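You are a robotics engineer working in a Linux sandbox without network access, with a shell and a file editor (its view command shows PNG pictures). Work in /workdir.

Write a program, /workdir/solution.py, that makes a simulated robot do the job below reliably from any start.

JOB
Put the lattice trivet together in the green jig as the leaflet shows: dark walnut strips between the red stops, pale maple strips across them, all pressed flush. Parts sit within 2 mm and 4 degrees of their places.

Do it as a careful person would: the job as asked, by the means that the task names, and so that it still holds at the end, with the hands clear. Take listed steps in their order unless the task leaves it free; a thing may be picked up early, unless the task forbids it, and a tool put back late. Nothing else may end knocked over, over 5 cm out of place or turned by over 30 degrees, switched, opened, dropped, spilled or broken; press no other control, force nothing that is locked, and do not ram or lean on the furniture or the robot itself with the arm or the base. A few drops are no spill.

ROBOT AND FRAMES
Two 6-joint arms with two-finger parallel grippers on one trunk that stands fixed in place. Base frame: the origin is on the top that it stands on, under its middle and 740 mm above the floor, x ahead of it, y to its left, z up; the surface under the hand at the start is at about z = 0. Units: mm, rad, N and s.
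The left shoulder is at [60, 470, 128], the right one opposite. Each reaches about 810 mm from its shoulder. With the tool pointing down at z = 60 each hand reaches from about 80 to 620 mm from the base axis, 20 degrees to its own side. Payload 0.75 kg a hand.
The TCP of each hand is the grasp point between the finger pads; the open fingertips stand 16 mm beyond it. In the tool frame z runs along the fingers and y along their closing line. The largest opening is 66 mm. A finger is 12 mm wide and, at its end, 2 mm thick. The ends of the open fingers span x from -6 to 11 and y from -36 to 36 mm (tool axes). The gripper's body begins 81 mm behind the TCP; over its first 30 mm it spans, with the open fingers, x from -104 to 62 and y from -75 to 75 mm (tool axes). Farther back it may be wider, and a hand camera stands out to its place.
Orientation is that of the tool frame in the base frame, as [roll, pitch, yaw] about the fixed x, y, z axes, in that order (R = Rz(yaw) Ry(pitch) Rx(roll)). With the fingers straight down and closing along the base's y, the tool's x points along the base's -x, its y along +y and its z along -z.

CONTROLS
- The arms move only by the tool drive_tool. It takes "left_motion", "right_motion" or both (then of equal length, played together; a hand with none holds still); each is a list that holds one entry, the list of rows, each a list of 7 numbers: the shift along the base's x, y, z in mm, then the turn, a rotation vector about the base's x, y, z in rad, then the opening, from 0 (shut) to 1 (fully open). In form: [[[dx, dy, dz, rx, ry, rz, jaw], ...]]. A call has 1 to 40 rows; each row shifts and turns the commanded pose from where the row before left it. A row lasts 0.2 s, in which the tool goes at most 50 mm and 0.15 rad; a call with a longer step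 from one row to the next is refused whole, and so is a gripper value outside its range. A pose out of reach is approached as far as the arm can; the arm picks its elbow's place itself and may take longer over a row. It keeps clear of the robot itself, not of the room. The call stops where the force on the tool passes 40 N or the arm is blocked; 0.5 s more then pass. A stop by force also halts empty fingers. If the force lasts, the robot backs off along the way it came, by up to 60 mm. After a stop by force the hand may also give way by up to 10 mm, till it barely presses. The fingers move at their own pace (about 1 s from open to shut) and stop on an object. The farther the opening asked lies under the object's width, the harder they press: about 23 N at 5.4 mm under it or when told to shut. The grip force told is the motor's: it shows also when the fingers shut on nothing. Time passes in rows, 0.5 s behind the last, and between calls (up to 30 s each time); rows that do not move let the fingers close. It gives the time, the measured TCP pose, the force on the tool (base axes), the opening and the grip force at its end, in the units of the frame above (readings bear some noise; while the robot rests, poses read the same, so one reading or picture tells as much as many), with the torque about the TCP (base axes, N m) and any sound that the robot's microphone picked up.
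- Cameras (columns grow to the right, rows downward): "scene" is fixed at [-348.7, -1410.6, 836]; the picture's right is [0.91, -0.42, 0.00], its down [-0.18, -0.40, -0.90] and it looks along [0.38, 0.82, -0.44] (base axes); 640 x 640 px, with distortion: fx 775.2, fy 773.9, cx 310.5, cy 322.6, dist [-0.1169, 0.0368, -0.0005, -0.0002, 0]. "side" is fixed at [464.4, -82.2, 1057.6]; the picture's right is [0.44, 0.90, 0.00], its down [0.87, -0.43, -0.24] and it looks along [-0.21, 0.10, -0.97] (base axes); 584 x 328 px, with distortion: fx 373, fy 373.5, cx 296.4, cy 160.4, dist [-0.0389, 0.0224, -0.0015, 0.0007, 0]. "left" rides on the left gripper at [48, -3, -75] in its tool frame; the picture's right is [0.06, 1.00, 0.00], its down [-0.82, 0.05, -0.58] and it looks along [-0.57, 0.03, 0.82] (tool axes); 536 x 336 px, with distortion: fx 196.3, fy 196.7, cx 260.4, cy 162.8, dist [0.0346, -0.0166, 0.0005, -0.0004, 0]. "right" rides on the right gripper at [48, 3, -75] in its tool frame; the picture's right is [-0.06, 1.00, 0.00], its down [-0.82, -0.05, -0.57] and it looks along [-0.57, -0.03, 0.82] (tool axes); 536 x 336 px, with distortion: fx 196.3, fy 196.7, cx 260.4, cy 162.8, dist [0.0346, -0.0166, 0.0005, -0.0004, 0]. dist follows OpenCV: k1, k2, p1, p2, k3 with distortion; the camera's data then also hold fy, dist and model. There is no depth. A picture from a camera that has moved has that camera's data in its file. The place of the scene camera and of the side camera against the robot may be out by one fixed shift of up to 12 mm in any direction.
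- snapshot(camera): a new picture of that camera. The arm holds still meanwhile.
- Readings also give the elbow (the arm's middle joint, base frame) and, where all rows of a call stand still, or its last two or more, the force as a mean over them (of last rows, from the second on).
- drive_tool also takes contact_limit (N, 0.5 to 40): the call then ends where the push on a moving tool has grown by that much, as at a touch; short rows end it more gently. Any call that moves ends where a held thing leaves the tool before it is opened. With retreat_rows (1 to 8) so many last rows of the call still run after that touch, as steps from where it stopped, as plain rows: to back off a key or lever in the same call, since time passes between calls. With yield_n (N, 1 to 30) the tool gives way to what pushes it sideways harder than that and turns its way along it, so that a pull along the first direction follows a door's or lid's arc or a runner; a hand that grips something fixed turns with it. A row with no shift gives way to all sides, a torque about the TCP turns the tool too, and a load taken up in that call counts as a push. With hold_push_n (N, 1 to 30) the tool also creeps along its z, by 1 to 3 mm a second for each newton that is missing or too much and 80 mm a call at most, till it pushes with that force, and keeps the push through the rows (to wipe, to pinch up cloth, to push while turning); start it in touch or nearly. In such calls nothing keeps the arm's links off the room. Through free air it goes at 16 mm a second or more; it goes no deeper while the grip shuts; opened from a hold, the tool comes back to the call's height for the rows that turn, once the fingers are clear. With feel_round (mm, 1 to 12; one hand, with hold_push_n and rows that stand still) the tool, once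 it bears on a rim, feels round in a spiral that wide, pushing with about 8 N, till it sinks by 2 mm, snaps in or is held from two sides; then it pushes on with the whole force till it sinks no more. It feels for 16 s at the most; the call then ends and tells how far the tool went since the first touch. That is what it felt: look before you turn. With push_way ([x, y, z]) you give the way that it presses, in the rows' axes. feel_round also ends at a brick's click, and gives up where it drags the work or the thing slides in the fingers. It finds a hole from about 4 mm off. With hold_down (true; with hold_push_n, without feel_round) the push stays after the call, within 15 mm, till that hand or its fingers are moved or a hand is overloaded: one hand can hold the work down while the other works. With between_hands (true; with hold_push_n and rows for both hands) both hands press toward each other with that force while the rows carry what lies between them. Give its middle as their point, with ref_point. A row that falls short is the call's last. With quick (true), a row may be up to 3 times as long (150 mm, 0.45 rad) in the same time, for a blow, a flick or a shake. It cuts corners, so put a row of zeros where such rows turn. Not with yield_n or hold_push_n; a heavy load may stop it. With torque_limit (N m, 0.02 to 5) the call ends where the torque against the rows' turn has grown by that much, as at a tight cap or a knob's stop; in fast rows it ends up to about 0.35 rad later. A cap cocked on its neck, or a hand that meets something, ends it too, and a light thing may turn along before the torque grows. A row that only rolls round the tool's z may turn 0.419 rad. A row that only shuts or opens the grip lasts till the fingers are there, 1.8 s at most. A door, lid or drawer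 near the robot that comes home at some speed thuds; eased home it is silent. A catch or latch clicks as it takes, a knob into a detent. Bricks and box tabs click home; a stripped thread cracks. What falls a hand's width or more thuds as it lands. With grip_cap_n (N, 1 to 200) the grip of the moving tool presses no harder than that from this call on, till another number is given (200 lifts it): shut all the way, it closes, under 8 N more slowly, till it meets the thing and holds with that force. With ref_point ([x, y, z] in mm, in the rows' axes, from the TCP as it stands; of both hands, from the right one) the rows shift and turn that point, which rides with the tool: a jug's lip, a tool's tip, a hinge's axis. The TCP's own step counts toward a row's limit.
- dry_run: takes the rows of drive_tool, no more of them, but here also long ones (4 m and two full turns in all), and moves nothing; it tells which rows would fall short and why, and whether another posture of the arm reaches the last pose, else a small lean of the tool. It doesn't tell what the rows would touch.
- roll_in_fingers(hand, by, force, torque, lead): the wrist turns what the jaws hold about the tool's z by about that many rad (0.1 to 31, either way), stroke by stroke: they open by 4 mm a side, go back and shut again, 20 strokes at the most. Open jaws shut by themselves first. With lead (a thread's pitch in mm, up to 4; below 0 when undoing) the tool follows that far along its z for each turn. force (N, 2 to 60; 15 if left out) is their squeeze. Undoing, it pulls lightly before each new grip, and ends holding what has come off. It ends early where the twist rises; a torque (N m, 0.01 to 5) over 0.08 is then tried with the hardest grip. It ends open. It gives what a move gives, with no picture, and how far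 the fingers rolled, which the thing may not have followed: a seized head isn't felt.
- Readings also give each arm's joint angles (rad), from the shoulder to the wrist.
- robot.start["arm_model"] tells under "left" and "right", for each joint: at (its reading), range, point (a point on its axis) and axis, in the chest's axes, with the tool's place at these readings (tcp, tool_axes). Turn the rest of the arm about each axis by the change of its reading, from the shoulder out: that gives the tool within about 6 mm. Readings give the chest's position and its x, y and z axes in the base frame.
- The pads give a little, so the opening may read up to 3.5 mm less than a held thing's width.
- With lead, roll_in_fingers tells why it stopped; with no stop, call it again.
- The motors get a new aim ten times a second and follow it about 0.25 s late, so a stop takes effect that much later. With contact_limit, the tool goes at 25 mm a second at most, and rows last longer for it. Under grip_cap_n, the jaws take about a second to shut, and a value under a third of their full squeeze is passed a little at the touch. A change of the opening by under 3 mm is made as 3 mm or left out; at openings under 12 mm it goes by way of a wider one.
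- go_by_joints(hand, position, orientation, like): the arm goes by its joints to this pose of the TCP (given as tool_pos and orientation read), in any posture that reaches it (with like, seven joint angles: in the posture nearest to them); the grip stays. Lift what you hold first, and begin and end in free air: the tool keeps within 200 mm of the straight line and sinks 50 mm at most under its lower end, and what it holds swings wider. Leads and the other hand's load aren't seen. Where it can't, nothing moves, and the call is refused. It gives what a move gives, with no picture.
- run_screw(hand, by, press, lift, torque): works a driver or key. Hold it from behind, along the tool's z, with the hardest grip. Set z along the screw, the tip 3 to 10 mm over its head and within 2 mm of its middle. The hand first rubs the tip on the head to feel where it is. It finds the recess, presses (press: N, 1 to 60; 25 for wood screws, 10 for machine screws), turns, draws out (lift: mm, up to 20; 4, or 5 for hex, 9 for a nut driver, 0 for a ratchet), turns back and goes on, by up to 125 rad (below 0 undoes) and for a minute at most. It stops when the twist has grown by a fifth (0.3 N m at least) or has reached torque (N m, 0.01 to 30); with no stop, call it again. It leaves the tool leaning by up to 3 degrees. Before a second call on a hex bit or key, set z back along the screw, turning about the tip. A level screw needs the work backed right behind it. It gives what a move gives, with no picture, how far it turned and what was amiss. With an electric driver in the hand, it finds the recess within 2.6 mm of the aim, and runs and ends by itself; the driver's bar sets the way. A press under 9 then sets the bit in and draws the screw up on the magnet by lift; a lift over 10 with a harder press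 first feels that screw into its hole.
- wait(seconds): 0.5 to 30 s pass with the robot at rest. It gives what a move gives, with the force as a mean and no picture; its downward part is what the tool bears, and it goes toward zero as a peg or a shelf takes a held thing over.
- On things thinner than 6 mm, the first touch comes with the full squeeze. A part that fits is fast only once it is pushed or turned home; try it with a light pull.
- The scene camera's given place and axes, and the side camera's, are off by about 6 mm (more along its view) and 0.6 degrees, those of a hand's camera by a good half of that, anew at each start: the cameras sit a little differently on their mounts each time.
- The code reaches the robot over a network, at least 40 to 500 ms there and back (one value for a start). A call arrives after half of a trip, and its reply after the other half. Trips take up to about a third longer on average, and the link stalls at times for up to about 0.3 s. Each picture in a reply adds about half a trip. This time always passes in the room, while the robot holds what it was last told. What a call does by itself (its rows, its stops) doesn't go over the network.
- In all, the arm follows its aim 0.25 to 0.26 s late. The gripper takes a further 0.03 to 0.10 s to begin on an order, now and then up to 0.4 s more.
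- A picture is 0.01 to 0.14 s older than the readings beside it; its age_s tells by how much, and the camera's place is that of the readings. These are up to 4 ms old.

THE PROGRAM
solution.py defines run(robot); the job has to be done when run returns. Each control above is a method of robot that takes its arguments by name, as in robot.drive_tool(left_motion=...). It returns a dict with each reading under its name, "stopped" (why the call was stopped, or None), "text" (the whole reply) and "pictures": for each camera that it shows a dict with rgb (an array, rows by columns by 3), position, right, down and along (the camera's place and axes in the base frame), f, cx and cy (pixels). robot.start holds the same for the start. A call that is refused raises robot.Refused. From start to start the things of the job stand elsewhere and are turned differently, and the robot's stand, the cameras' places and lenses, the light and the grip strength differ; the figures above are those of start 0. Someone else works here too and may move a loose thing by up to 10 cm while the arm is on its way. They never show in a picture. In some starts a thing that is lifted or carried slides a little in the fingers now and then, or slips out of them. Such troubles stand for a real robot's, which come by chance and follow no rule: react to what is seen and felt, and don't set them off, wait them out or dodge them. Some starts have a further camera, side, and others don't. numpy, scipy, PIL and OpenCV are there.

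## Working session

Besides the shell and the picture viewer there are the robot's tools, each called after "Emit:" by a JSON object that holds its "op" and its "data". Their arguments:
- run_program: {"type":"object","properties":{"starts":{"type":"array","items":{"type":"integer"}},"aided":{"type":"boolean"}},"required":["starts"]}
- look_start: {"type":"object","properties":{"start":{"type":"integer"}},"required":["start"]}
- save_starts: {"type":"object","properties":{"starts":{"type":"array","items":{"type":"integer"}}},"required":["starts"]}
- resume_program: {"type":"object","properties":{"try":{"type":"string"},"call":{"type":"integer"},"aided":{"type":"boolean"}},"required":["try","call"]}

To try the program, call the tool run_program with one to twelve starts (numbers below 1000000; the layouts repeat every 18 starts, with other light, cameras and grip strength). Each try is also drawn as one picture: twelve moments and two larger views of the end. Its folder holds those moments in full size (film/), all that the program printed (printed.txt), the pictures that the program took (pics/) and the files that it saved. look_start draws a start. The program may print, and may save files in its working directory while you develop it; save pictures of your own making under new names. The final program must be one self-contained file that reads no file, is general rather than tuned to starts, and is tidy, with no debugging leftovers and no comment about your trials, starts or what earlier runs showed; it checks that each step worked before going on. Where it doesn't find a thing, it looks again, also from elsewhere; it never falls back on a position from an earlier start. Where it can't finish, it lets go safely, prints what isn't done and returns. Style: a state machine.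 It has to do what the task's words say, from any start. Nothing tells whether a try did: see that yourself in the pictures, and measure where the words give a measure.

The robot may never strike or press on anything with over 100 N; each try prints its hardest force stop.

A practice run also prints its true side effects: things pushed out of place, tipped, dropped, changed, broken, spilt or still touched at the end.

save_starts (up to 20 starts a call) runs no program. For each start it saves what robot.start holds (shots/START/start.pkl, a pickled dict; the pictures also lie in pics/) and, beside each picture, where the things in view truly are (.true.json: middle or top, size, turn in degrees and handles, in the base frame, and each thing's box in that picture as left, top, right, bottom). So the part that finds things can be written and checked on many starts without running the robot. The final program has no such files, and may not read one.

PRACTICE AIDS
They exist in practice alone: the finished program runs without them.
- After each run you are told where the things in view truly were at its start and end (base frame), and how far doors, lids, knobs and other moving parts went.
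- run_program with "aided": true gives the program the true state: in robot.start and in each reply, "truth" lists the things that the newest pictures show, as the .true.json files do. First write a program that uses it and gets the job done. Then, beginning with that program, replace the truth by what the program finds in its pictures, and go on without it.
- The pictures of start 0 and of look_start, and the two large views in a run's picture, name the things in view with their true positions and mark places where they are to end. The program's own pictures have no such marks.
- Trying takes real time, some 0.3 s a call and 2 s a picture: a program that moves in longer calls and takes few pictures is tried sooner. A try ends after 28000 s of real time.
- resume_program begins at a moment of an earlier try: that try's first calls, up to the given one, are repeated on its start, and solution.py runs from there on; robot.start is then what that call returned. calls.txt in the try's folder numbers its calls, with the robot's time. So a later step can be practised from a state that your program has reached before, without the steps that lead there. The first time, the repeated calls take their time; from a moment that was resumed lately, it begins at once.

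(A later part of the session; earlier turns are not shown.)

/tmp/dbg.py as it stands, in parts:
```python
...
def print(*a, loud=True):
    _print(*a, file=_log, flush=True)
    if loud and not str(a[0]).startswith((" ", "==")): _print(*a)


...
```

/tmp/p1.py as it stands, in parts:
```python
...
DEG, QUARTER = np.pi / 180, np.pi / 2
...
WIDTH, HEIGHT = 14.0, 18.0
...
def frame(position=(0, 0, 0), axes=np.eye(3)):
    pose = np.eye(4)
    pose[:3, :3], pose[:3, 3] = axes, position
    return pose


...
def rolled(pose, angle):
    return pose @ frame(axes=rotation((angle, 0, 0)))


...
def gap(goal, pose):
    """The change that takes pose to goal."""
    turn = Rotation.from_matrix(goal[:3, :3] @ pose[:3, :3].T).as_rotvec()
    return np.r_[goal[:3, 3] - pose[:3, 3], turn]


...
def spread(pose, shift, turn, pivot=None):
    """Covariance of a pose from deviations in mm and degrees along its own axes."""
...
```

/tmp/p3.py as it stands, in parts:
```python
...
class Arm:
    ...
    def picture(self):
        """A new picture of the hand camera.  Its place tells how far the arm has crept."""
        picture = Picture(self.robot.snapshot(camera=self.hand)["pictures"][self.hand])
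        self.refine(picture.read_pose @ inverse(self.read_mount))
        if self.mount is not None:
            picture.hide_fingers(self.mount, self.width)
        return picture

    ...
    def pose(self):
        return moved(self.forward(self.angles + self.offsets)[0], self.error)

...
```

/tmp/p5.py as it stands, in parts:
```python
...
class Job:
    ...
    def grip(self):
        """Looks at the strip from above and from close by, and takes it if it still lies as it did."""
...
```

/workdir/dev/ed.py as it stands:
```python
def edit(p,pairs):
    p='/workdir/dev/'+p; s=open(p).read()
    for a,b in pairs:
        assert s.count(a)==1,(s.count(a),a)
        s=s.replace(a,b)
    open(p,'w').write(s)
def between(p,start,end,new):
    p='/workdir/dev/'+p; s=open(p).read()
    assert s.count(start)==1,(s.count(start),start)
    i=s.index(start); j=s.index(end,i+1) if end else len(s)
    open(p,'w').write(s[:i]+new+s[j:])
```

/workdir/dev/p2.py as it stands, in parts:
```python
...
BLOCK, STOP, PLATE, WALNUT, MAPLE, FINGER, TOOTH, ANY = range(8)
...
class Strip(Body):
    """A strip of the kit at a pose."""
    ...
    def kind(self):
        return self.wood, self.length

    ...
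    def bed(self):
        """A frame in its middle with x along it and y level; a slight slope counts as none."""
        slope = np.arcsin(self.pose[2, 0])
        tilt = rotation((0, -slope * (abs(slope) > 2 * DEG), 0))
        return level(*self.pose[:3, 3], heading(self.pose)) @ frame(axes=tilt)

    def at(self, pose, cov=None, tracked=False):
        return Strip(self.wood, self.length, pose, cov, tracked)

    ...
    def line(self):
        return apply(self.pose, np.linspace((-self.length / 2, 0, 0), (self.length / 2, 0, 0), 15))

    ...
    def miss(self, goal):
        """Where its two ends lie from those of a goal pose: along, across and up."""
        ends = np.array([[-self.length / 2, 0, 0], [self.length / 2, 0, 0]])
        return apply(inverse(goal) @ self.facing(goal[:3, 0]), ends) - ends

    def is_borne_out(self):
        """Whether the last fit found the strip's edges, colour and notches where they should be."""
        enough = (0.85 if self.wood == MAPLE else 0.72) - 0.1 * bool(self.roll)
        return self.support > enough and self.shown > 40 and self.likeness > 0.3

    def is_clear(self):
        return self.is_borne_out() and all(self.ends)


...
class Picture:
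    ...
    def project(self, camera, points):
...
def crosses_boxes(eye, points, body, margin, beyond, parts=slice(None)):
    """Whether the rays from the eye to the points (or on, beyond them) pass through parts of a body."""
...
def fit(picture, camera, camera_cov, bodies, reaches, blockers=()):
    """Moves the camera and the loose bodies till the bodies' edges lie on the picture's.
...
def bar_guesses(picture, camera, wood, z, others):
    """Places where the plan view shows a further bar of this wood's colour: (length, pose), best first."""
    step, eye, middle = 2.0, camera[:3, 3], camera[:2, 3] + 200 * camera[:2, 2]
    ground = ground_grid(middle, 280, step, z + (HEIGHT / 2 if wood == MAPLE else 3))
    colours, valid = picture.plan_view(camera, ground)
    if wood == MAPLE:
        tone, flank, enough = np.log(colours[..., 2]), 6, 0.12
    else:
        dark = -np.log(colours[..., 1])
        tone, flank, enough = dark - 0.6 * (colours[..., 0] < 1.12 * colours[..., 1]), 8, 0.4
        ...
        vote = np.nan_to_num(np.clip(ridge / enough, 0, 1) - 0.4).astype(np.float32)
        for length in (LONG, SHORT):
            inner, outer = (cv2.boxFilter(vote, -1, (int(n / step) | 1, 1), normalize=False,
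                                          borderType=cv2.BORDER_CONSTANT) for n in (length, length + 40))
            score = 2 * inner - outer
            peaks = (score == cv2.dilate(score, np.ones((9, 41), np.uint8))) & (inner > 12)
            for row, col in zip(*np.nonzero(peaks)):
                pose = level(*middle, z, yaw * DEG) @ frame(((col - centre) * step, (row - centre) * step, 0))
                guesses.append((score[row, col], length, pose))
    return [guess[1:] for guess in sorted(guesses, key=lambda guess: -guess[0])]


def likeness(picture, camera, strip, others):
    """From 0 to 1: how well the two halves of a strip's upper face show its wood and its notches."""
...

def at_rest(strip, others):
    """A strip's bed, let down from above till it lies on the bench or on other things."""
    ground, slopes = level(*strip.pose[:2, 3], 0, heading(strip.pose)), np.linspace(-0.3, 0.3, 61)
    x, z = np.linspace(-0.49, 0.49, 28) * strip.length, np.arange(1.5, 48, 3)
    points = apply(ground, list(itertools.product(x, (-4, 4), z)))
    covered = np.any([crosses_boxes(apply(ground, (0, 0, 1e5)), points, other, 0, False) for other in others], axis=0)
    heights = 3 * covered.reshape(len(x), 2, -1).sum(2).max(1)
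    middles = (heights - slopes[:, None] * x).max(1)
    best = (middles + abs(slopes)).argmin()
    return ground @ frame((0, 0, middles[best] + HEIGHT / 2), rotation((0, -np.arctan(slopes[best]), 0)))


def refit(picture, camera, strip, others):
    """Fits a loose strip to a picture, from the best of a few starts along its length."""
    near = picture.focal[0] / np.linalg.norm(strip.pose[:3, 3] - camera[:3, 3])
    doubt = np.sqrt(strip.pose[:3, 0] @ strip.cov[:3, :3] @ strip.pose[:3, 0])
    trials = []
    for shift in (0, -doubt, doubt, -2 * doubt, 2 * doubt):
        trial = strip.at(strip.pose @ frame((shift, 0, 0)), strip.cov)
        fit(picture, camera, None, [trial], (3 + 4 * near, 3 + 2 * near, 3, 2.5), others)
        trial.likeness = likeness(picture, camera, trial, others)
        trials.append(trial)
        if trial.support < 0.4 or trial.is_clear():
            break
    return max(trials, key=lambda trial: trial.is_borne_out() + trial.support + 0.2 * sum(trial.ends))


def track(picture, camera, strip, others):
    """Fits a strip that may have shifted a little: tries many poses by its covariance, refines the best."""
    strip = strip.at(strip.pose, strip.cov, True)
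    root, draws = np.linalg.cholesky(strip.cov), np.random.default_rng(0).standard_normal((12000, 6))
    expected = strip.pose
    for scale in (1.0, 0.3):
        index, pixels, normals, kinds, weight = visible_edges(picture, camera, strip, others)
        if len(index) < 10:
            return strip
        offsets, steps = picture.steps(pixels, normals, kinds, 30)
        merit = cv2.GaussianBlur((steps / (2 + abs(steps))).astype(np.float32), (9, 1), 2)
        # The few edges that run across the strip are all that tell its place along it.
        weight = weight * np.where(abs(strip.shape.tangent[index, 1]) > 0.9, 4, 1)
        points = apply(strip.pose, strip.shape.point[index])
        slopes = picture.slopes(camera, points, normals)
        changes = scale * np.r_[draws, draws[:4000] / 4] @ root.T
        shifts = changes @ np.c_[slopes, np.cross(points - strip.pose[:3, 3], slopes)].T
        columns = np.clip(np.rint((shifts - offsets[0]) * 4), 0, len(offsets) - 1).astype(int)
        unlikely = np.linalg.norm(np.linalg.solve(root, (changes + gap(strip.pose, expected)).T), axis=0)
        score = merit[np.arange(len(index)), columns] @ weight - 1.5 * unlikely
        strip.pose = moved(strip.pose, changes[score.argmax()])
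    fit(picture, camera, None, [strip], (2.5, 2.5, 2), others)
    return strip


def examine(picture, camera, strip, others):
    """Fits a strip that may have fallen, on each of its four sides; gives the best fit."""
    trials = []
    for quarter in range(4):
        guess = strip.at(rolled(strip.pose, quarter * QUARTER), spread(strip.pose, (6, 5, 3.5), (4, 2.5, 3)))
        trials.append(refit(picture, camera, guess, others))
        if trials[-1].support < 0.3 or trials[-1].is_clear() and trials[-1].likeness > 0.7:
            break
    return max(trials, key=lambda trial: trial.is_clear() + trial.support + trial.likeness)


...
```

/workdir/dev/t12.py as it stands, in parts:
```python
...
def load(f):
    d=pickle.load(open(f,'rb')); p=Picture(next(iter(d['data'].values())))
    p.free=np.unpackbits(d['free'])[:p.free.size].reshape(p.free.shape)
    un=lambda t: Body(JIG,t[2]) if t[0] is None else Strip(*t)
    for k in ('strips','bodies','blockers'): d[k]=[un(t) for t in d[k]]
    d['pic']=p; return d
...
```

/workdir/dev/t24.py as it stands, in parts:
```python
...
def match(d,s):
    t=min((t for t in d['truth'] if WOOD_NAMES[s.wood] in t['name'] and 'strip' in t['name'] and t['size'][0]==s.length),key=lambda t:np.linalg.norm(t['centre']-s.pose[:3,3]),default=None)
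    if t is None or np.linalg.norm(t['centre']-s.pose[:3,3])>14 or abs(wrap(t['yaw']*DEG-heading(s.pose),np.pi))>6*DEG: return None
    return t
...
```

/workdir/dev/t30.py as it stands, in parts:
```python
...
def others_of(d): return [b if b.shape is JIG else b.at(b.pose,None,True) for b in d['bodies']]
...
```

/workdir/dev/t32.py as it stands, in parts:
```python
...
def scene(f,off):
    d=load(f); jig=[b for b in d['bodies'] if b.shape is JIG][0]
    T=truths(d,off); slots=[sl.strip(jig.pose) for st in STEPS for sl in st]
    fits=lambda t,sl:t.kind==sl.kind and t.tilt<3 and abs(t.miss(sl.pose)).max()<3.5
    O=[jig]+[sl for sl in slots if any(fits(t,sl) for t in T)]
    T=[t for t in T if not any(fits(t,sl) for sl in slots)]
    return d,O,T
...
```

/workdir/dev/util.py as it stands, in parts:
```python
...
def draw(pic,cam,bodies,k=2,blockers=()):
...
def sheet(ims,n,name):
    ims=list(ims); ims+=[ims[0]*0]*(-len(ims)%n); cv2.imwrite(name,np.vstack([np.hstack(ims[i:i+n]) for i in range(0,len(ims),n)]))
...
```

```bash
cd /workdir; cat > dev/t33.py <<'EOF'
import pickle,numpy as np,collections
np.set_printoptions(precision=2,suppress=True,linewidth=200)
R=pickle.load(open('/workdir/tmp/R.pkl','rb'))
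for key,e in (('a','ea'),('b','eb')):
    for name,sel in (('good',lambda r:r[e][0]<6 and not r[e][1]),('near',lambda r:6<=r[e][0]<16 and not r[e][1]),('roll',lambda r:r[e][0]<16 and r[e][1]),('false',lambda r:r[e][0]>=16)):
        A=np.array([[r[key][2],r[key][4],r[key][3],sum(r[key][5])] for r in R if sel(r)])
        print(key,name,len(A),'sup',np.percentile(A[:,0],[5,25,50,75,95]),'like',np.percentile(A[:,1],[5,25,50,75,95]),'both ends',(A[:,3]==2).mean().round(2))
# best per picture
for rule in (lambda r:r['b'][2]+0.5*r['b'][4], lambda r:r['b'][2]+0.5*r['b'][4]+0.5*r['a'][2], lambda r:r['b'][2]+0.5*r['b'][4]+0.5*r['a'][2]+0.15*sum(r['a'][5])+0.1*(r['a'][0][1]>200)):
    by=collections.defaultdict(list)
    for r in R:
        if r['b'][3]>40: by[r['f']].append(r)
    out=[]
    for f,v in by.items():
        r=max(v,key=rule); out.append((round(rule(r),2),round(r['eb'][0]),int(r['eb'][1]), any(x['eb'][0]<6 and not x['eb'][1] for x in v)))
    print(' '.join(f"{s}:{e}{'r'*ro}{'*'*g}" for s,e,ro,g in sorted(out,reverse=True)))
EOF
python dev/t33.py
```

```text
a good 88 sup [0.64 0.76 0.87 1.   1.  ] like [0.52 0.93 0.96 0.97 0.99] both ends 0.82
a near 113 sup [0.54 0.64 0.73 0.93 1.  ] like [0.41 0.87 0.95 0.97 0.99] both ends 0.36
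a roll 68 sup [0.51 0.57 0.67 0.84 1.  ] like [0.35 0.43 0.56 0.75 0.89] both ends 0.41
a false 1609 sup [0.49 0.57 0.66 0.83 0.97] like [0.32 0.48 0.74 0.9  0.97] both ends 0.08
b good 112 sup [0.84 0.94 0.97 0.99 1.  ] like [0.67 0.94 0.96 0.98 0.99] both ends 0.72
b near 93 sup [0.64 0.76 0.85 0.93 0.98] like [0.27 0.84 0.95 0.97 0.99] both ends 0.45
b roll 75 sup [0.56 0.64 0.74 0.86 1.  ] like [0.   0.26 0.46 0.72 0.88] both ends 0.47
b false 1598 sup [0.5  0.61 0.69 0.81 0.96] like [0.   0.39 0.72 0.89 0.97] both ends 0.16
1.49:99rrrrrrrrrrrrrrrrrrrrrrrrrrrrrrrrrrrrrrrrrrrrrrrrrrrrrrrrrrrrrrrrrrrrrrrrrrrrrrrrrrrrrrrrrrrrrrrrrrr* 1.49:99rrrrrrrrrrrrrrrrrrrrrrrrrrrrrrrrrrrrrrrrrrrrrrrrrrrrrrrrrrrrrrrrrrrrrrrrrrrrrrrrrrrrrrrrrrrrrrrrrrr 1.49:17* 1.49:5* 1.49:1* 1.48:99rrrrrrrrrrrrrrrrrrrrrrrrrrrrrrrrrrrrrrrrrrrrrrrrrrrrrrrrrrrrrrrrrrrrrrrrrrrrrrrrrrrrrrrrrrrrrrrrrrr* 1.48:3* 1.48:0* 1.48:0* 1.47:41* 1.47:3* 1.47:2* 1.47:1* 1.47:1* 1.47:0* 1.46:17 1.46:4* 1.46:3* 1.46:1* 1.46:1* 1.46:1* 1.46:1* 1.46:1* 1.45:1* 1.45:1* 1.45:1* 1.44:99rrrrrrrrrrrrrrrrrrrrrrrrrrrrrrrrrrrrrrrrrrrrrrrrrrrrrrrrrrrrrrrrrrrrrrrrrrrrrrrrrrrrrrrrrrrrrrrrrrr 1.43:99rrrrrrrrrrrrrrrrrrrrrrrrrrrrrrrrrrrrrrrrrrrrrrrrrrrrrrrrrrrrrrrrrrrrrrrrrrrrrrrrrrrrrrrrrrrrrrrrrrr* 1.43:99rrrrrrrrrrrrrrrrrrrrrrrrrrrrrrrrrrrrrrrrrrrrrrrrrrrrrrrrrrrrrrrrrrrrrrrrrrrrrrrrrrrrrrrrrrrrrrrrrrr 1.43:3* 1.42:8* 1.42:1* 1.41:99rrrrrrrrrrrrrrrrrrrrrrrrrrrrrrrrrrrrrrrrrrrrrrrrrrrrrrrrrrrrrrrrrrrrrrrrrrrrrrrrrrrrrrrrrrrrrrrrrrr* 1.41:21 1.41:3* 1.4:99rrrrrrrrrrrrrrrrrrrrrrrrrrrrrrrrrrrrrrrrrrrrrrrrrrrrrrrrrrrrrrrrrrrrrrrrrrrrrrrrrrrrrrrrrrrrrrrrrrr 1.4:14 1.4:2* 1.4:1* 1.38:99rrrrrrrrrrrrrrrrrrrrrrrrrrrrrrrrrrrrrrrrrrrrrrrrrrrrrrrrrrrrrrrrrrrrrrrrrrrrrrrrrrrrrrrrrrrrrrrrrrr 1.34:99rrrrrrrrrrrrrrrrrrrrrrrrrrrrrrrrrrrrrrrrrrrrrrrrrrrrrrrrrrrrrrrrrrrrrrrrrrrrrrrrrrrrrrrrrrrrrrrrrrr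 1.33:99rrrrrrrrrrrrrrrrrrrrrrrrrrrrrrrrrrrrrrrrrrrrrrrrrrrrrrrrrrrrrrrrrrrrrrrrrrrrrrrrrrrrrrrrrrrrrrrrrrr 1.33:3* 1.32:75* 1.31:99rrrrrrrrrrrrrrrrrrrrrrrrrrrrrrrrrrrrrrrrrrrrrrrrrrrrrrrrrrrrrrrrrrrrrrrrrrrrrrrrrrrrrrrrrrrrrrrrrrr 1.29:99rrrrrrrrrrrrrrrrrrrrrrrrrrrrrrrrrrrrrrrrrrrrrrrrrrrrrrrrrrrrrrrrrrrrrrrrrrrrrrrrrrrrrrrrrrrrrrrrrrr 1.27:99rrrrrrrrrrrrrrrrrrrrrrrrrrrrrrrrrrrrrrrrrrrrrrrrrrrrrrrrrrrrrrrrrrrrrrrrrrrrrrrrrrrrrrrrrrrrrrrrrrr 1.26:99rrrrrrrrrrrrrrrrrrrrrrrrrrrrrrrrrrrrrrrrrrrrrrrrrrrrrrrrrrrrrrrrrrrrrrrrrrrrrrrrrrrrrrrrrrrrrrrrrrr 1.2:99rrrrrrrrrrrrrrrrrrrrrrrrrrrrrrrrrrrrrrrrrrrrrrrrrrrrrrrrrrrrrrrrrrrrrrrrrrrrrrrrrrrrrrrrrrrrrrrrrrr 1.18:99rrrrrrrrrrrrrrrrrrrrrrrrrrrrrrrrrrrrrrrrrrrrrrrrrrrrrrrrrrrrrrrrrrrrrrrrrrrrrrrrrrrrrrrrrrrrrrrrrrr 1.17:72*
1.99:17* 1.99:5* 1.98:3* 1.98:1* 1.97:3* 1.97:3* 1.97:2* 1.97:1* 1.95:99rrrrrrrrrrrrrrrrrrrrrrrrrrrrrrrrrrrrrrrrrrrrrrrrrrrrrrrrrrrrrrrrrrrrrrrrrrrrrrrrrrrrrrrrrrrrrrrrrrr 1.95:1* 1.94:99rrrrrrrrrrrrrrrrrrrrrrrrrrrrrrrrrrrrrrrrrrrrrrrrrrrrrrrrrrrrrrrrrrrrrrrrrrrrrrrrrrrrrrrrrrrrrrrrrrr 1.94:14* 1.93:99rrrrrrrrrrrrrrrrrrrrrrrrrrrrrrrrrrrrrrrrrrrrrrrrrrrrrrrrrrrrrrrrrrrrrrrrrrrrrrrrrrrrrrrrrrrrrrrrrrr 1.92:83* 1.92:3* 1.92:2* 1.92:1* 1.91:21 1.91:1* 1.9:14 1.9:1r* 1.89:99rrrrrrrrrrrrrrrrrrrrrrrrrrrrrrrrrrrrrrrrrrrrrrrrrrrrrrrrrrrrrrrrrrrrrrrrrrrrrrrrrrrrrrrrrrrrrrrrrrr* 1.89:1* 1.86:5* 1.85:3* 1.84:17 1.84:1* 1.83:19 1.83:3* 1.83:1* 1.82:99rrrrrrrrrrrrrrrrrrrrrrrrrrrrrrrrrrrrrrrrrrrrrrrrrrrrrrrrrrrrrrrrrrrrrrrrrrrrrrrrrrrrrrrrrrrrrrrrrrr 1.81:99rrrrrrrrrrrrrrrrrrrrrrrrrrrrrrrrrrrrrrrrrrrrrrrrrrrrrrrrrrrrrrrrrrrrrrrrrrrrrrrrrrrrrrrrrrrrrrrrrrr* 1.81:5* 1.8:75* 1.8:19 1.79:99rrrrrrrrrrrrrrrrrrrrrrrrrrrrrrrrrrrrrrrrrrrrrrrrrrrrrrrrrrrrrrrrrrrrrrrrrrrrrrrrrrrrrrrrrrrrrrrrrrr* 1.78:1* 1.77:99rrrrrrrrrrrrrrrrrrrrrrrrrrrrrrrrrrrrrrrrrrrrrrrrrrrrrrrrrrrrrrrrrrrrrrrrrrrrrrrrrrrrrrrrrrrrrrrrrrr*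 1.77:2* 1.77:1* 1.76:99rrrrrrrrrrrrrrrrrrrrrrrrrrrrrrrrrrrrrrrrrrrrrrrrrrrrrrrrrrrrrrrrrrrrrrrrrrrrrrrrrrrrrrrrrrrrrrrrrrr 1.76:8* 1.76:1* 1.75:41* 1.74:39r 1.7:99rrrrrrrrrrrrrrrrrrrrrrrrrrrrrrrrrrrrrrrrrrrrrrrrrrrrrrrrrrrrrrrrrrrrrrrrrrrrrrrrrrrrrrrrrrrrrrrrrrr 1.67:99rrrrrrrrrrrrrrrrrrrrrrrrrrrrrrrrrrrrrrrrrrrrrrrrrrrrrrrrrrrrrrrrrrrrrrrrrrrrrrrrrrrrrrrrrrrrrrrrrrr 1.62:99rrrrrrrrrrrrrrrrrrrrrrrrrrrrrrrrrrrrrrrrrrrrrrrrrrrrrrrrrrrrrrrrrrrrrrrrrrrrrrrrrrrrrrrrrrrrrrrrrrr 1.61:72* 1.53:99rrrrrrrrrrrrrrrrrrrrrrrrrrrrrrrrrrrrrrrrrrrrrrrrrrrrrrrrrrrrrrrrrrrrrrrrrrrrrrrrrrrrrrrrrrrrrrrrrrr 1.53:99rrrrrrrrrrrrrrrrrrrrrrrrrrrrrrrrrrrrrrrrrrrrrrrrrrrrrrrrrrrrrrrrrrrrrrrrrrrrrrrrrrrrrrrrrrrrrrrrrrr
2.38:3* 2.38:1* 2.37:3* 2.37:1* 2.32:2* 2.32:1* 2.3:14 2.29:1* 2.28:1* 2.28:1* 2.27:1* 2.26:2* 2.26:0* 2.25:3* 2.25:1* 2.24:17 2.24:1* 2.24:1* 2.23:2* 2.22:99rrrrrrrrrrrrrrrrrrrrrrrrrrrrrrrrrrrrrrrrrrrrrrrrrrrrrrrrrrrrrrrrrrrrrrrrrrrrrrrrrrrrrrrrrrrrrrrrrrr* 2.22:3* 2.21:5* 2.21:1* 2.19:1* 2.17:2* 2.17:1* 2.16:35 2.16:8* 2.16:1* 2.16:1* 2.13:3* 2.13:2* 2.1:99rrrrrrrrrrrrrrrrrrrrrrrrrrrrrrrrrrrrrrrrrrrrrrrrrrrrrrrrrrrrrrrrrrrrrrrrrrrrrrrrrrrrrrrrrrrrrrrrrrr 2.08:19 2.06:1* 2.05:19 2.04:99rrrrrrrrrrrrrrrrrrrrrrrrrrrrrrrrrrrrrrrrrrrrrrrrrrrrrrrrrrrrrrrrrrrrrrrrrrrrrrrrrrrrrrrrrrrrrrrrrrr 2.03:99rrrrrrrrrrrrrrrrrrrrrrrrrrrrrrrrrrrrrrrrrrrrrrrrrrrrrrrrrrrrrrrrrrrrrrrrrrrrrrrrrrrrrrrrrrrrrrrrrrr 2.02:3* 2.0:99rrrrrrrrrrrrrrrrrrrrrrrrrrrrrrrrrrrrrrrrrrrrrrrrrrrrrrrrrrrrrrrrrrrrrrrrrrrrrrrrrrrrrrrrrrrrrrrrrrr 1.99:99rrrrrrrrrrrrrrrrrrrrrrrrrrrrrrrrrrrrrrrrrrrrrrrrrrrrrrrrrrrrrrrrrrrrrrrrrrrrrrrrrrrrrrrrrrrrrrrrrrr 1.99:15r* 1.98:3* 1.97:99rrrrrrrrrrrrrrrrrrrrrrrrrrrrrrrrrrrrrrrrrrrrrrrrrrrrrrrrrrrrrrrrrrrrrrrrrrrrrrrrrrrrrrrrrrrrrrrrrrr 1.97:99rrrrrrrrrrrrrrrrrrrrrrrrrrrrrrrrrrrrrrrrrrrrrrrrrrrrrrrrrrrrrrrrrrrrrrrrrrrrrrrrrrrrrrrrrrrrrrrrrrr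 1.97:4* 1.94:99rrrrrrrrrrrrrrrrrrrrrrrrrrrrrrrrrrrrrrrrrrrrrrrrrrrrrrrrrrrrrrrrrrrrrrrrrrrrrrrrrrrrrrrrrrrrrrrrrrr* 1.92:99rrrrrrrrrrrrrrrrrrrrrrrrrrrrrrrrrrrrrrrrrrrrrrrrrrrrrrrrrrrrrrrrrrrrrrrrrrrrrrrrrrrrrrrrrrrrrrrrrrr 1.89:99rrrrrrrrrrrrrrrrrrrrrrrrrrrrrrrrrrrrrrrrrrrrrrrrrrrrrrrrrrrrrrrrrrrrrrrrrrrrrrrrrrrrrrrrrrrrrrrrrrr 1.84:39r 1.84:34
```

```bash
cd /workdir; cat > dev/t33.py <<'EOF'
__name__='x'; exec(open('/workdir/dev/t32.py').read())
R=pickle.load(open('/workdir/tmp/R.pkl','rb'))
ok=lambda r:r['b'][2]>0.85 and r['b'][4]>0.7 and r['b'][3]>60 and all(r['b'][5])
S=[r for r in R if ok(r)]
good=[r for r in S if r['eb'][0]<8 and not r['eb'][1]]; bad=[r for r in S if r not in good] if 0 else [r for r in S if not(r['eb'][0]<8 and not r['eb'][1])]
print(len(good),len(bad),len({r['f'] for r in good}))
seen=[];ims=[]
for r in sorted(bad,key=lambda r:-r['b'][2]):
    k=(r['f'],tuple(r['b'][1][:2,3].round(-1)))
    if k in seen: continue
    seen.append(k)
    print(r['f'][14:],r['b'][0],r['b'][1][:3,3].round(),np.round(r['b'][2:5],2),r['a'][5],round(r['eb'][0]),r['eb'][1])
    if len(ims)<12:
        d,O,T=scene(r['f'],r['off']); s=Strip(*r['b'][0],r['b'][1],None,True)
        im=draw(d['pic'],d['camera'],[s],2,O); c=(np.array([536,336])-d['pic'].project(d['camera'],s.pose[:3,3]))*2
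        ims.append(cv2.getRectSubPix(np.ascontiguousarray(im),(380,380),tuple(map(float,c))))
sheet(ims,4,'/workdir/tmp/a.png')
EOF
python dev/t33.py | head -40
```

```text
72 41 29
015_start39/d061spot.pkl (3, 124.0) [387.  74.  18.] [  1.   127.     0.78] (True, True) 15 True
015_start39/d054spot.pkl (3, 124.0) [392.  84.  10.] [  1.  131.    0.8] (True, True) 1 True
015_start39/d054spot.pkl (3, 124.0) [387.  74.  18.] [  1.   127.     0.79] (True, True) 15 True
015_start39/d058spot.pkl (3, 124.0) [391.  82.  10.] [  1.   128.     0.76] (True, True) 2 True
015_start39/d061spot.pkl (3, 124.0) [392.  83.  10.] [  1.   128.     0.76] (True, True) 1 True
015_start39/d051spot.pkl (3, 124.0) [392.  84.   8.] [  1.  135.    0.7] (True, True) 3 True
015_start39/d058spot.pkl (3, 124.0) [387.  73.  18.] [  0.99 127.     0.75] (True, True) 16 True
021_start39/d123spot.pkl (3, 124.0) [ 145. -189.   19.] [  0.98 133.     0.8 ] (False, True) 18 False
021_start39/d123spot.pkl (3, 124.0) [ 145. -188.   20.] [  0.98 132.     0.82] (True, True) 21 False
015_start39/d051spot.pkl (3, 124.0) [391.  73.  17.] [  0.98 131.     0.73] (True, True) 18 True
015_start20/d163spot.pkl (4, 124.0) [ 179. -239.   20.] [  0.98 132.     0.92] (True, False) 11 False
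021_start39/d127spot.pkl (3, 208.0) [ 382. -149.   38.] [  0.96 153.     0.98] (True, True) 17 False
015_start20/d163spot.pkl (4, 208.0) [ 214. -339.   21.] [  0.96 208.     0.95] (True, True) 12 False
021_start39/d064spot.pkl (3, 208.0) [ 382. -150.   39.] [  0.95 153.     0.98] (True, True) 19 False
021_start39/d094spot.pkl (3, 208.0) [ 382. -149.   39.] [  0.95 153.     0.98] (True, True) 18 False
015_start20/d154spot.pkl (3, 208.0) [263. -33.   9.] [ 0.94 79.    0.97] (True, False) 14 False
015_start39/d051spot.pkl (3, 208.0) [ 372. -127.   15.] [  0.93 186.     0.99] (True, False) 8 False
021_start39/d122spot.pkl (3, 208.0) [ 384. -135.   31.] [  0.93 186.     0.98] (True, True) 8 False
015_start39/d054spot.pkl (3, 208.0) [ 298. -111.   15.] [  0.93 193.     0.98] (True, False) 8 False
015_start20/d136spot.pkl (3, 208.0) [259.  -8.  11.] [  0.92 108.     0.97] (False, True) 12 False
015_start20/d160spot.pkl (4, 208.0) [ 74. -20.  36.] [  0.92 212.     0.96] (True, True) 14 False
015_start20/d130spot.pkl (3, 208.0) [260. -20.  12.] [  0.92 101.     0.95] (True, True) 11 False
015_start39/d046spot.pkl (3, 208.0) [ 288. -115.    7.] [ 0.91 79.    0.99] (True, False) 16 False
015_start20/d160spot.pkl (4, 208.0) [ 76. -20.  37.] [  0.9  210.     0.95] (True, True) 17 False
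015_start20/d132spot.pkl (3, 208.0) [261. -14.   8.] [ 0.89 94.    0.93] (True, True) 15 False
015_start20/d163spot.pkl (3, 124.0) [ 244. -326.   13.] [  0.89 123.     0.75] (False, True) 99 99
015_start20/d135spot.pkl (3, 208.0) [258. -22.  34.] [  0.88 212.     0.94] (False, True) 11 False
015_start20/d134spot.pkl (3, 208.0) [257. -22.  31.] [  0.88 216.     0.97] (True, True) 8 False
015_start39/d048spot.pkl (3, 208.0) [ 294. -116.    7.] [ 0.88 65.    0.99] (True, False) 16 False
015_start20/d163spot.pkl (3, 124.0) [ 243. -324.   20.] [  0.87 121.     0.72] (False, True) 99 99
```

View /workdir/tmp/a.png

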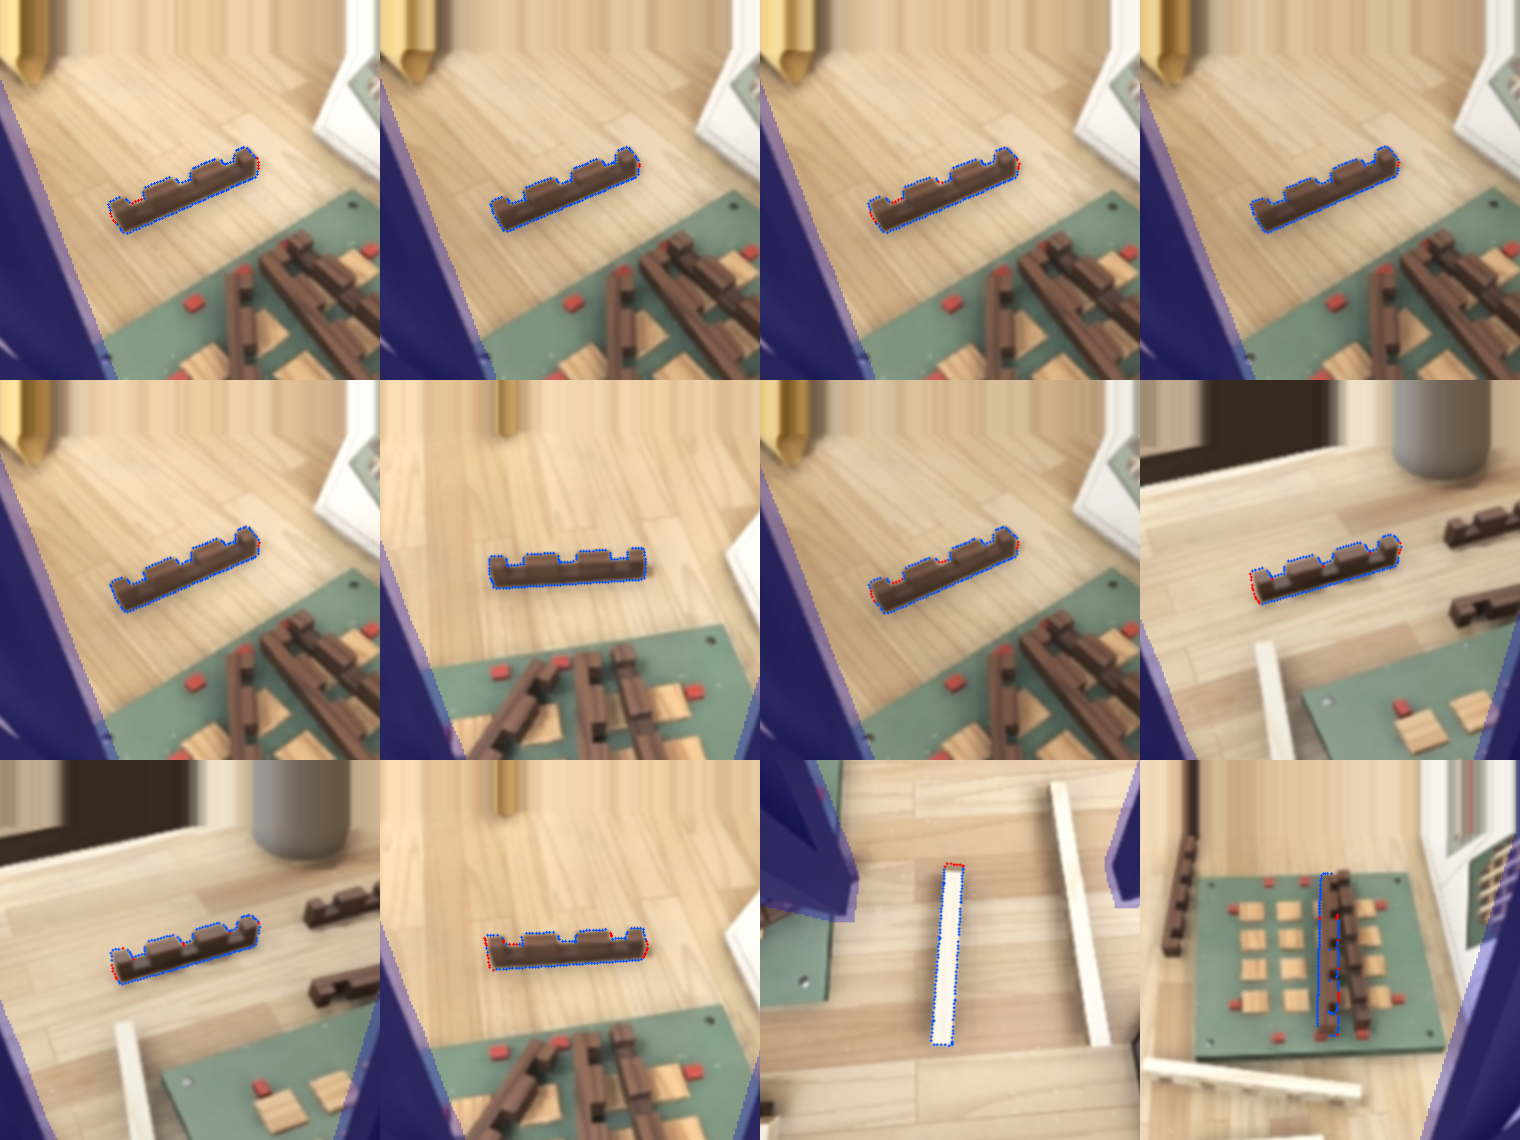

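```bash
cd /workdir; python - <<'EOF'
exec(open('/workdir/dev/ed.py').read())
src=open('/workdir/dev/p2.py').read()
a=src.index('def at_rest('); b=src.index('def refit('); src=src[:a]+src[b:]
a=src.index('def refit('); b=src.index('def track(')
src=src[:a]+src[b:]
a=src.index('def examine(')
src=src[:a]+'''def refit(picture, camera, strip, others):
    """Fits a loose strip to a picture: first by its outline, from a few starts along it, then by all its edges."""
    ray = strip.pose[:3, 3] - camera[:3, 3]
    near = picture.focal[0] / np.linalg.norm(ray)
    doubt = np.sqrt(strip.pose[:3, 0] @ strip.cov[:3, :3] @ strip.pose[:3, 0])
    trials = []
    for shift in (0, -doubt, doubt, -2 * doubt, 2 * doubt):
        trial = strip.at(strip.pose @ frame((shift, 0, 0)), strip.cov)
        fit(picture, camera, None, [trial], (3 + 4 * near, 3 + 2 * near, 3, 2.5), others)
        trials.append(trial)
        if trial.support < 0.4 or all(trial.ends):
            break
    best = max(trials, key=lambda trial: trial.support + 0.2 * sum(trial.ends))
    if best.support < 0.45 or likeness(picture, camera, best, others) < 0.15:
        return best
    axes = np.kron(np.eye(2), best.pose[:3, :3])
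    cov = strip.cov + axes @ np.diag([25.0, 0, 0, 0, 0, 0]) @ axes.T
    outline, best = best, track(picture, camera, best.at(best.pose, cov), others)
    best.likeness = likeness(picture, camera, best, others)
    best.outline = outline  #DBG
    return best


def examine(picture, camera, strip, others):
    """Fits a strip that may have fallen, on each of its four sides; gives the best fit."""
    trials = []
    for quarter in range(4):
        guess = strip.at(rolled(strip.pose, quarter * QUARTER), spread(strip.pose, (6, 5, 5), (4, 3, 3)))
        trials.append(refit(picture, camera, guess, others))
        if trials[-1].support < 0.3:
            break
    return max(trials, key=lambda trial: trial.is_clear() + trial.support + trial.likeness / 2)


def coincides(camera, strip, others):
    """Whether a strip would show where a known strip of its wood does."""
    alike = [other for other in others if other.shape.kind[0] == strip.wood]
    return any(crosses_boxes(camera[:3, 3], strip.line(), other, 2, True).mean() > 0.5 for other in alike)


def find_strips(picture, camera, wood, others, fallen):
    """The further strips of one wood that a picture shows from end to end.

    They stand on the bench or, if they may have fallen, lie on any side and on other things.
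    """
    levels = HEIGHT / 2 + np.array([0, 15, 30] if fallen else [0])
    guesses = [guess for z in levels for guess in bar_guesses(picture, camera, wood, z, others)]
    found, tried = [], []
    for _, guess in sorted(guesses, key=lambda guess: -guess[0]):
        known = [*others, *found]
        if any(other.kind == guess.kind and abs(other.miss(guess.pose)).max() < 14 for other in tried):
            continue
        if not coincides(camera, guess, known):
            tried.append(guess)
            guess.cov = spread(guess.pose, (6, 5, 2.5), (0.5, 0.8, 3))
            strip = (examine if fallen else refit)(picture, camera, guess, known)
            if strip.is_clear():
                found.append(strip)
            elif len(tried) > len(found) + 6 + 3 * len(levels):
                break
    return found
'''
open('/workdir/dev/p2.py','w').write(src)
edit('p2.py',[('''(length, pose), best first."""''','''(score, strip)."""'''),
('''                guesses.append((score[row, col], length, pose))
    return [guess[1:] for guess in sorted(guesses, key=lambda guess: -guess[0])]
''','''                guesses.append((score[row, col], Strip(wood, length, pose)))
    return guesses
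'''),
('''        enough = (0.85 if self.wood == MAPLE else 0.72) - 0.1 * bool(self.roll)
        return self.support > enough and self.shown > 40 and self.likeness > 0.3
''','''        return self.support > 0.8 and self.shown > 40 and self.likeness > 0.5
''')])
EOF
cat > dev/t34.py <<'EOF'
__name__='x'; exec(open('/workdir/dev/t32.py').read())
def one(f):
    d=load(f); s=d['strips'][0]
    others=others_of(d)+d['blockers']
    t=match(d,s)
    if t is None or round(t['tilt']/90)!=abs(s.roll): return None
    fallen=s.roll or s.pose[2,3]>13
    cov=spread(s.bed(),(2.5,2.5,4 if fallen else 2.5),(5,3,2) if fallen else (0.5,0.8,2))
    g=refit(d['pic'],d['camera'],s.at(s.pose if fallen else s.bed(),cov),others)
    o=getattr(g,'outline',g)
    loc=lambda p:(p.pose[:3,3]-t['centre'])
    return dict(f=f[14:],wood=s.wood,roll=s.roll,sup=g.support,like=g.likeness,shown=g.shown,ends=g.ends,oends=o.ends,e=loc(g),eo=loc(o),d=gap(g.pose,o.pose),osup=o.support,pitch=(np.degrees(np.arcsin(g.pose[2,0])),np.degrees(np.arcsin(o.pose[2,0]))))
__name__='__main__'
import multiprocessing as mp
one.__module__='__main__'; sys.modules['__main__'].one=one
fs=sorted(glob.glob('/workdir/runs/01[459]*/d*grip.pkl')+glob.glob('/workdir/runs/02*/d*grip.pkl'))
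with mp.Pool(2) as p: R=[r for r in p.map(one,fs,4) if r]
pickle.dump(R,open('/workdir/tmp/G.pkl','wb'))
np.set_printoptions(precision=2)
for w in (3,4):
  for rolled_ in (0,1):
    S=[r for r in R if r['wood']==w and bool(r['roll'])==rolled_]
    if not S: continue
    print(w,rolled_,len(S),'sup',np.percentile([r['sup'] for r in S],[0,2,10,50]),'like',np.percentile([r['like'] for r in S],[0,2,10,50]),'ends',np.mean([all(r['ends']) for r in S]).round(2),np.mean([all(r['oends']) for r in S]).round(2),
      'z',np.mean([r['e'][2] for r in S]).round(2),np.std([r['e'][2] for r in S]).round(2),'zo',np.mean([r['eo'][2] for r in S]).round(2),np.std([r['eo'][2] for r in S]).round(2),'pitch sd',np.std([r['pitch'] for r in S],0))
for r in R:
    if r['sup']<0.82 or r['like']<0.55 or abs(r['d'][:3]).max()>3: print(r['f'],r['wood'],r['roll'],round(r['sup'],2),round(r['osup'],2),round(r['like'],2),r['e'].round(1),r['eo'].round(1))
EOF
export OMP_NUM_THREADS=1 OPENBLAS_NUM_THREADS=1; time python dev/t34.py
```

```text
3 0 203 sup [0.75 0.78 0.86 0.92] like [0.5  0.67 0.78 0.92] ends 0.91 0.95 z -0.64 2.16 zo -0.2 2.01 pitch sd [1.37 1.35]
3 1 34 sup [0.8  0.83 0.87 0.95] like [0.92 0.92 0.92 0.97] ends 0.94 0.97 z -0.98 0.82 zo -0.7 1.57 pitch sd [1.54 1.13]
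4 0 134 sup [0.78 0.89 0.96 1.  ] like [0.   0.77 0.83 0.91] ends 0.91 0.97 z -2.84 1.7 zo -1.39 1.07 pitch sd [2.11 2.03]
4 1 54 sup [0.57 0.85 0.87 0.93] like [0.   0.68 0.95 0.98] ends 0.83 0.89 z -2.06 1.57 zo -1.28 1.1 pitch sd [1.92 1.69]
014_start20/d013grip.pkl 3 0 0.86 0.86 0.93 [ 1.  -2.6 -2.5] [ 0.4 -2.5  1.3]
014_start29/d040grip.pkl 4 0 1.0 1.0 0.92 [ 5.3 -3.8 -4.1] [ 1.8 -3.8 -1.4]
014_start29/d047grip.pkl 4 0 1.0 1.0 0.94 [-4.9 -3.7 -5.6] [-1.1 -4.9 -3. ]
014_start29/d053grip.pkl 4 0 1.0 1.0 0.98 [-3.3 -3.6 -3.4] [ 0.4 -3.5 -1.2]
014_start29/d058grip.pkl 4 0 1.0 1.0 0.92 [ 0.6 -7.2 -6.6] [-2.2 -5.6 -3.1]
014_start29/d065grip.pkl 4 0 0.78 1.0 0.89 [ 2.1 -3.4 -1.8] [ 1.7 -3.2 -1.6]
014_start37/d038grip.pkl 4 0 1.0 1.0 0.92 [ 5.2 -2.2 -3.3] [ 1.7 -2.2 -1.1]
014_start37/d043grip.pkl 4 0 1.0 1.0 0.92 [ 5.6 -2.6 -3.5] [ 2.1 -2.6 -1.3]
014_start41/d014grip.pkl 3 0 0.94 0.93 0.97 [ 5.4 -0.2  1.8] [ 7.3 -0.2  5.2]
014_start41/d048grip.pkl 4 0 1.0 1.0 0.95 [15.  -0.  -2.8] [ 7.7 -0.  -0.4]
014_start41/d049grip.pkl 4 0 0.99 1.0 0.92 [12.5  0.1 -3.2] [ 7.9  0.  -1.8]
014_start41/d053grip.pkl 4 0 0.94 1.0 0.9 [18.9 -2.8 -5.7] [ 7.7  0.2 -0.6]
014_start41/d060grip.pkl 4 0 1.0 1.0 0.94 [ 8.7 -1.7  0.6] [ 5.5 -1.4  2. ]
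014_start41/d062grip.pkl 4 0 1.0 1.0 0.97 [ 8.2 -3.2 -2.5] [ 8.1  0.2 -0.4]
014_start41/d067grip.pkl 4 0 1.0 1.0 0.9 [ 9.5 -3.7 -4.5] [ 6.5 -2.1 -1.7]
014_start41/d073grip.pkl 4 0 0.98 1.0 0.76 [12.9  0.2 -4.5] [ 7.6  0.4 -1.6]
014_start41/d074grip.pkl 4 0 1.0 1.0 0.95 [ 8.8 -3.1 -3.2] [ 8.7  0.  -0.1]
015_start20/d015grip.pkl 3 0 0.87 0.82 0.92 [ 0.6 -2.5 -1.7] [-0.1 -2.4  2.3]
015_start20/d050grip.pkl 3 0 0.82 0.73 0.67 [ 0.3 -5.   1.7] [  0.4 -10.5   4.5]
015_start20/d113grip.pkl 4 0 0.98 1.0 0.91 [1.3 1.3 1. ] [-0.6 -2.2  1.4]
015_start20/d147grip.pkl 4 0 0.98 0.97 0.94 [ 4.1 -1.7 -9.7] [ 3.4 -2.  -5.8]
015_start20/d190grip.pkl 3 0 0.76 0.81 0.6 [ 2.5 -5.  19. ] [ 3.9 -4.1 15.3]
015_start36/d030grip.pkl 3 0 0.75 0.81 0.91 [-4.3  0.  -2.1] [-3.8 -0.7 -0.6]
015_start36/d059grip.pkl 4 0 1.0 1.0 0.93 [-0.8 -1.6 -3.9] [-3.8 -1.6 -1.7]
015_start36/d067grip.pkl 4 0 0.78 1.0 0.89 [-4.2 -1.5 -0. ] [-4.5 -0.8  0.4]
015_start36/d071grip.pkl 4 0 1.0 1.0 0.91 [-3.5 -5.2 -3.5] [-3.6 -2.  -1.3]
015_start36/d077grip.pkl 4 0 1.0 1.0 0.88 [-1.1 -0.6 -3.6] [-4.7 -0.5 -0.6]
015_start36/d085grip.pkl 4 0 1.0 1.0 0.94 [-4.1 -5.1 -2.9] [-4.1 -2.1 -0.1]
015_start37/d044grip.pkl 3 0 0.82 0.79 0.99 [  1.4 -10.9   7. ] [ 1.9 -7.4  2.3]
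015_start37/d045grip.pkl 3 0 0.78 0.8 0.88 [  1.9 -12.    6.4] [  2.  -11.1   4.4]
015_start37/d050grip.pkl 4 0 1.0 1.0 0.92 [ 4.6 -3.  -2.7] [ 1.3 -3.  -0.8]
015_start37/d056grip.pkl 4 0 1.0 1.0 0.89 [ 4.3 -3.2 -2.8] [ 0.8 -3.1 -0.5]
015_start37/d082grip.pkl 4 0 1.0 1.0 0.91 [ 6.  -4.2 -5.3] [ 2.  -3.3 -1.1]
015_start37/d090grip.pkl 4 0 1.0 1.0 0.91 [ 2.4 -6.7 -3.1] [ 2.3 -3.2  0.1]
019_start20/d055grip.pkl 3 -1 0.8 0.79 0.97 [ 0.9 -2.2 -1. ] [ 1.  -2.   0.2]
019_start20/d056grip.pkl 3 -1 0.88 0.72 0.97 [ 0.9 -2.7 -0.4] [ 4.5 -2.3  4.9]
019_start41/d014grip.pkl 4 0 1.0 1.0 0.9 [12.1  0.3 -4.5] [ 8.6  0.3 -1.6]
019_start41/d022grip.pkl 4 1 0.91 1.0 0.99 [ 8.   2.  -3.7] [ 7.7 -0.4 -0.7]
019_start41/d048grip.pkl 4 0 0.99 1.0 0.77 [12.9  1.  -5.6] [ 8.   1.1 -2.7]
019_start41/d055grip.pkl 4 1 0.91 1.0 0.97 [11.  -0.3 -4.6] [ 8.5  0.1 -0.9]
019_start41/d063grip.pkl 4 1 0.89 1.0 0.97 [11.1 -0.3 -4.7] [ 8.3  0.3 -0.4]
019_start41/d071grip.pkl 4 1 0.91 1.0 0.98 [10.9  0.2 -4.4] [ 8.3  0.4 -1. ]
019_start41/d080grip.pkl 3 0 0.96 0.94 0.95 [ 5.6 -0.2  1.1] [ 7.4 -0.2  5. ]
020_start22/d015grip.pkl 4 0 1.0 1.0 0.92 [ 1.1 -1.4 -4.1] [-1.7 -1.1 -1.1]
020_start22/d021grip.pkl 4 -1 0.57 1.0 0.0 [ 4.8 -5.3  1.2] [ 0.3 -2.1 -3.5]
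020_start22/d023grip.pkl 4 -1 0.94 1.0 0.98 [ 0.8 -0.5 -5.7] [-0.7 -0.4 -2.6]
020_start37/d022grip.pkl 4 0 1.0 1.0 0.93 [ 6.  -4.2 -4.6] [ 1.8 -3.3 -0.2]
020_start37/d025grip.pkl 4 0 1.0 1.0 0.94 [ 4.4 -3.7 -4.9] [ 0.8 -2.9 -1.1]
020_start37/d031grip.pkl 4 0 1.0 1.0 0.92 [ 6.8 -2.9 -5.1] [ 2.9 -2.8 -1.3]
020_start37/d037grip.pkl 4 0 1.0 1.0 0.91 [ 6.3 -3.2 -5.3] [ 2.8 -3.1 -1.6]
020_start41/d015grip.pkl 4 0 0.99 1.0 0.81 [12.5  1.1 -4.9] [ 7.8  1.2 -2.3]
020_start41/d020grip.pkl 4 0 1.0 1.0 0.88 [12.1  0.7 -5.5] [ 8.9  0.9 -2.1]
020_start41/d029grip.pkl 4 -1 0.94 1.0 0.99 [ 7.9  2.1 -4.1] [ 8.  -0.  -1.1]
020_start41/d033grip.pkl 3 0 0.94 0.92 0.94 [ 5.4 -0.1  1.8] [ 7.4 -0.2  5.5]
020_start41/d050grip.pkl 4 0 1.0 1.0 0.94 [11.8  0.3 -2.8] [ 8.3  0.3 -0.4]
020_start41/d066grip.pkl 4 0 1.0 1.0 0.94 [10.8  0.1 -5.7] [ 7.6  0.2 -3.1]
021_start20/d016grip.pkl 3 0 0.86 0.82 0.96 [ 1.1 -2.4 -2.4] [ 0.5 -2.4  1.6]
021_start20/d076grip.pkl 4 0 1.0 1.0 0.9 [ 5.  -1.8 -4.2] [ 1.8 -1.4 -0.9]
021_start20/d083grip.pkl 4 0 0.98 1.0 0.83 [ 4.1  2.2 -6.4] [ 1.7 -1.9 -4. ]
021_start21/d014grip.pkl 3 0 0.8 0.86 0.98 [-0.4 -3.7 -2. ] [-0.7 -3.5 -1.3]
021_start21/d015grip.pkl 3 0 0.82 0.86 1.0 [-1.7 -4.1 -0.8] [-1.8 -3.9 -0.2]
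021_start21/d086grip.pkl 4 0 1.0 1.0 0.0 [-2.6 -6.  -3.1] [-2.6 -6.  -3.1]
021_start21/d092grip.pkl 4 0 1.0 1.0 0.93 [ 0.5 -0.3 -4.3] [ 0.6 -3.4 -1.2]
021_start23/d020grip.pkl 3 0 0.81 0.93 0.97 [ 9.5  0.2 -2.3] [10.   0.3 -2.6]
021_start23/d021grip.pkl 3 0 0.77 0.92 0.91 [5.3 1.2 2.6] [7.9 1.2 0.6]
021_start23/d027grip.pkl 3 0 0.8 0.82 0.88 [ 8.1  0.5 -1.2] [ 7.9  0.6 -0.6]
021_start23/d040grip.pkl 3 0 0.75 0.93 0.84 [ 8.5  2.  -1.9] [ 8.7  2.2 -2.2]
021_start23/d046grip.pkl 4 0 1.0 1.0 0.95 [16.2  1.2 -4. ] [ 9.   1.1 -1. ]
021_start23/d047grip.pkl 4 0 0.97 1.0 0.91 [12.3  1.2 -3.1] [ 9.   1.2 -1.8]
021_start23/d060grip.pkl 4 0 0.95 1.0 0.84 [19.   0.7 -5.4] [ 7.3  3.3 -0.3]
021_start23/d061grip.pkl 4 0 0.96 1.0 0.83 [14.9  2.8 -2.5] [ 6.8  3.2 -0.7]
021_start23/d070grip.pkl 4 0 1.0 1.0 0.98 [ 8.7 -2.6 -4.3] [ 8.6  0.8 -1.7]
021_start23/d092grip.pkl 4 0 1.0 1.0 0.93 [15.5  1.  -6. ] [ 7.8  1.1 -0.2]
021_start23/d093grip.pkl 4 0 0.99 1.0 0.77 [12.3  1.3 -3.7] [ 7.9  1.4 -1.1]
021_start23/d094grip.pkl 4 0 1.0 1.0 0.96 [ 7.4 -5.2 -3.1] [ 7.3 -0.9  0.9]
021_start39/d117grip.pkl 3 0 1.0 0.9 0.82 [-1.4 -4.2 -2.9] [-2.5 -7.1  8.1]
021_start39/d162grip.pkl 3 0 0.91 0.93 0.5 [-1.  9. -8.] [-0.9  7.1 -8.3]
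real	0m32.058s
user	0m56.765s
sys	0m5.110s
```

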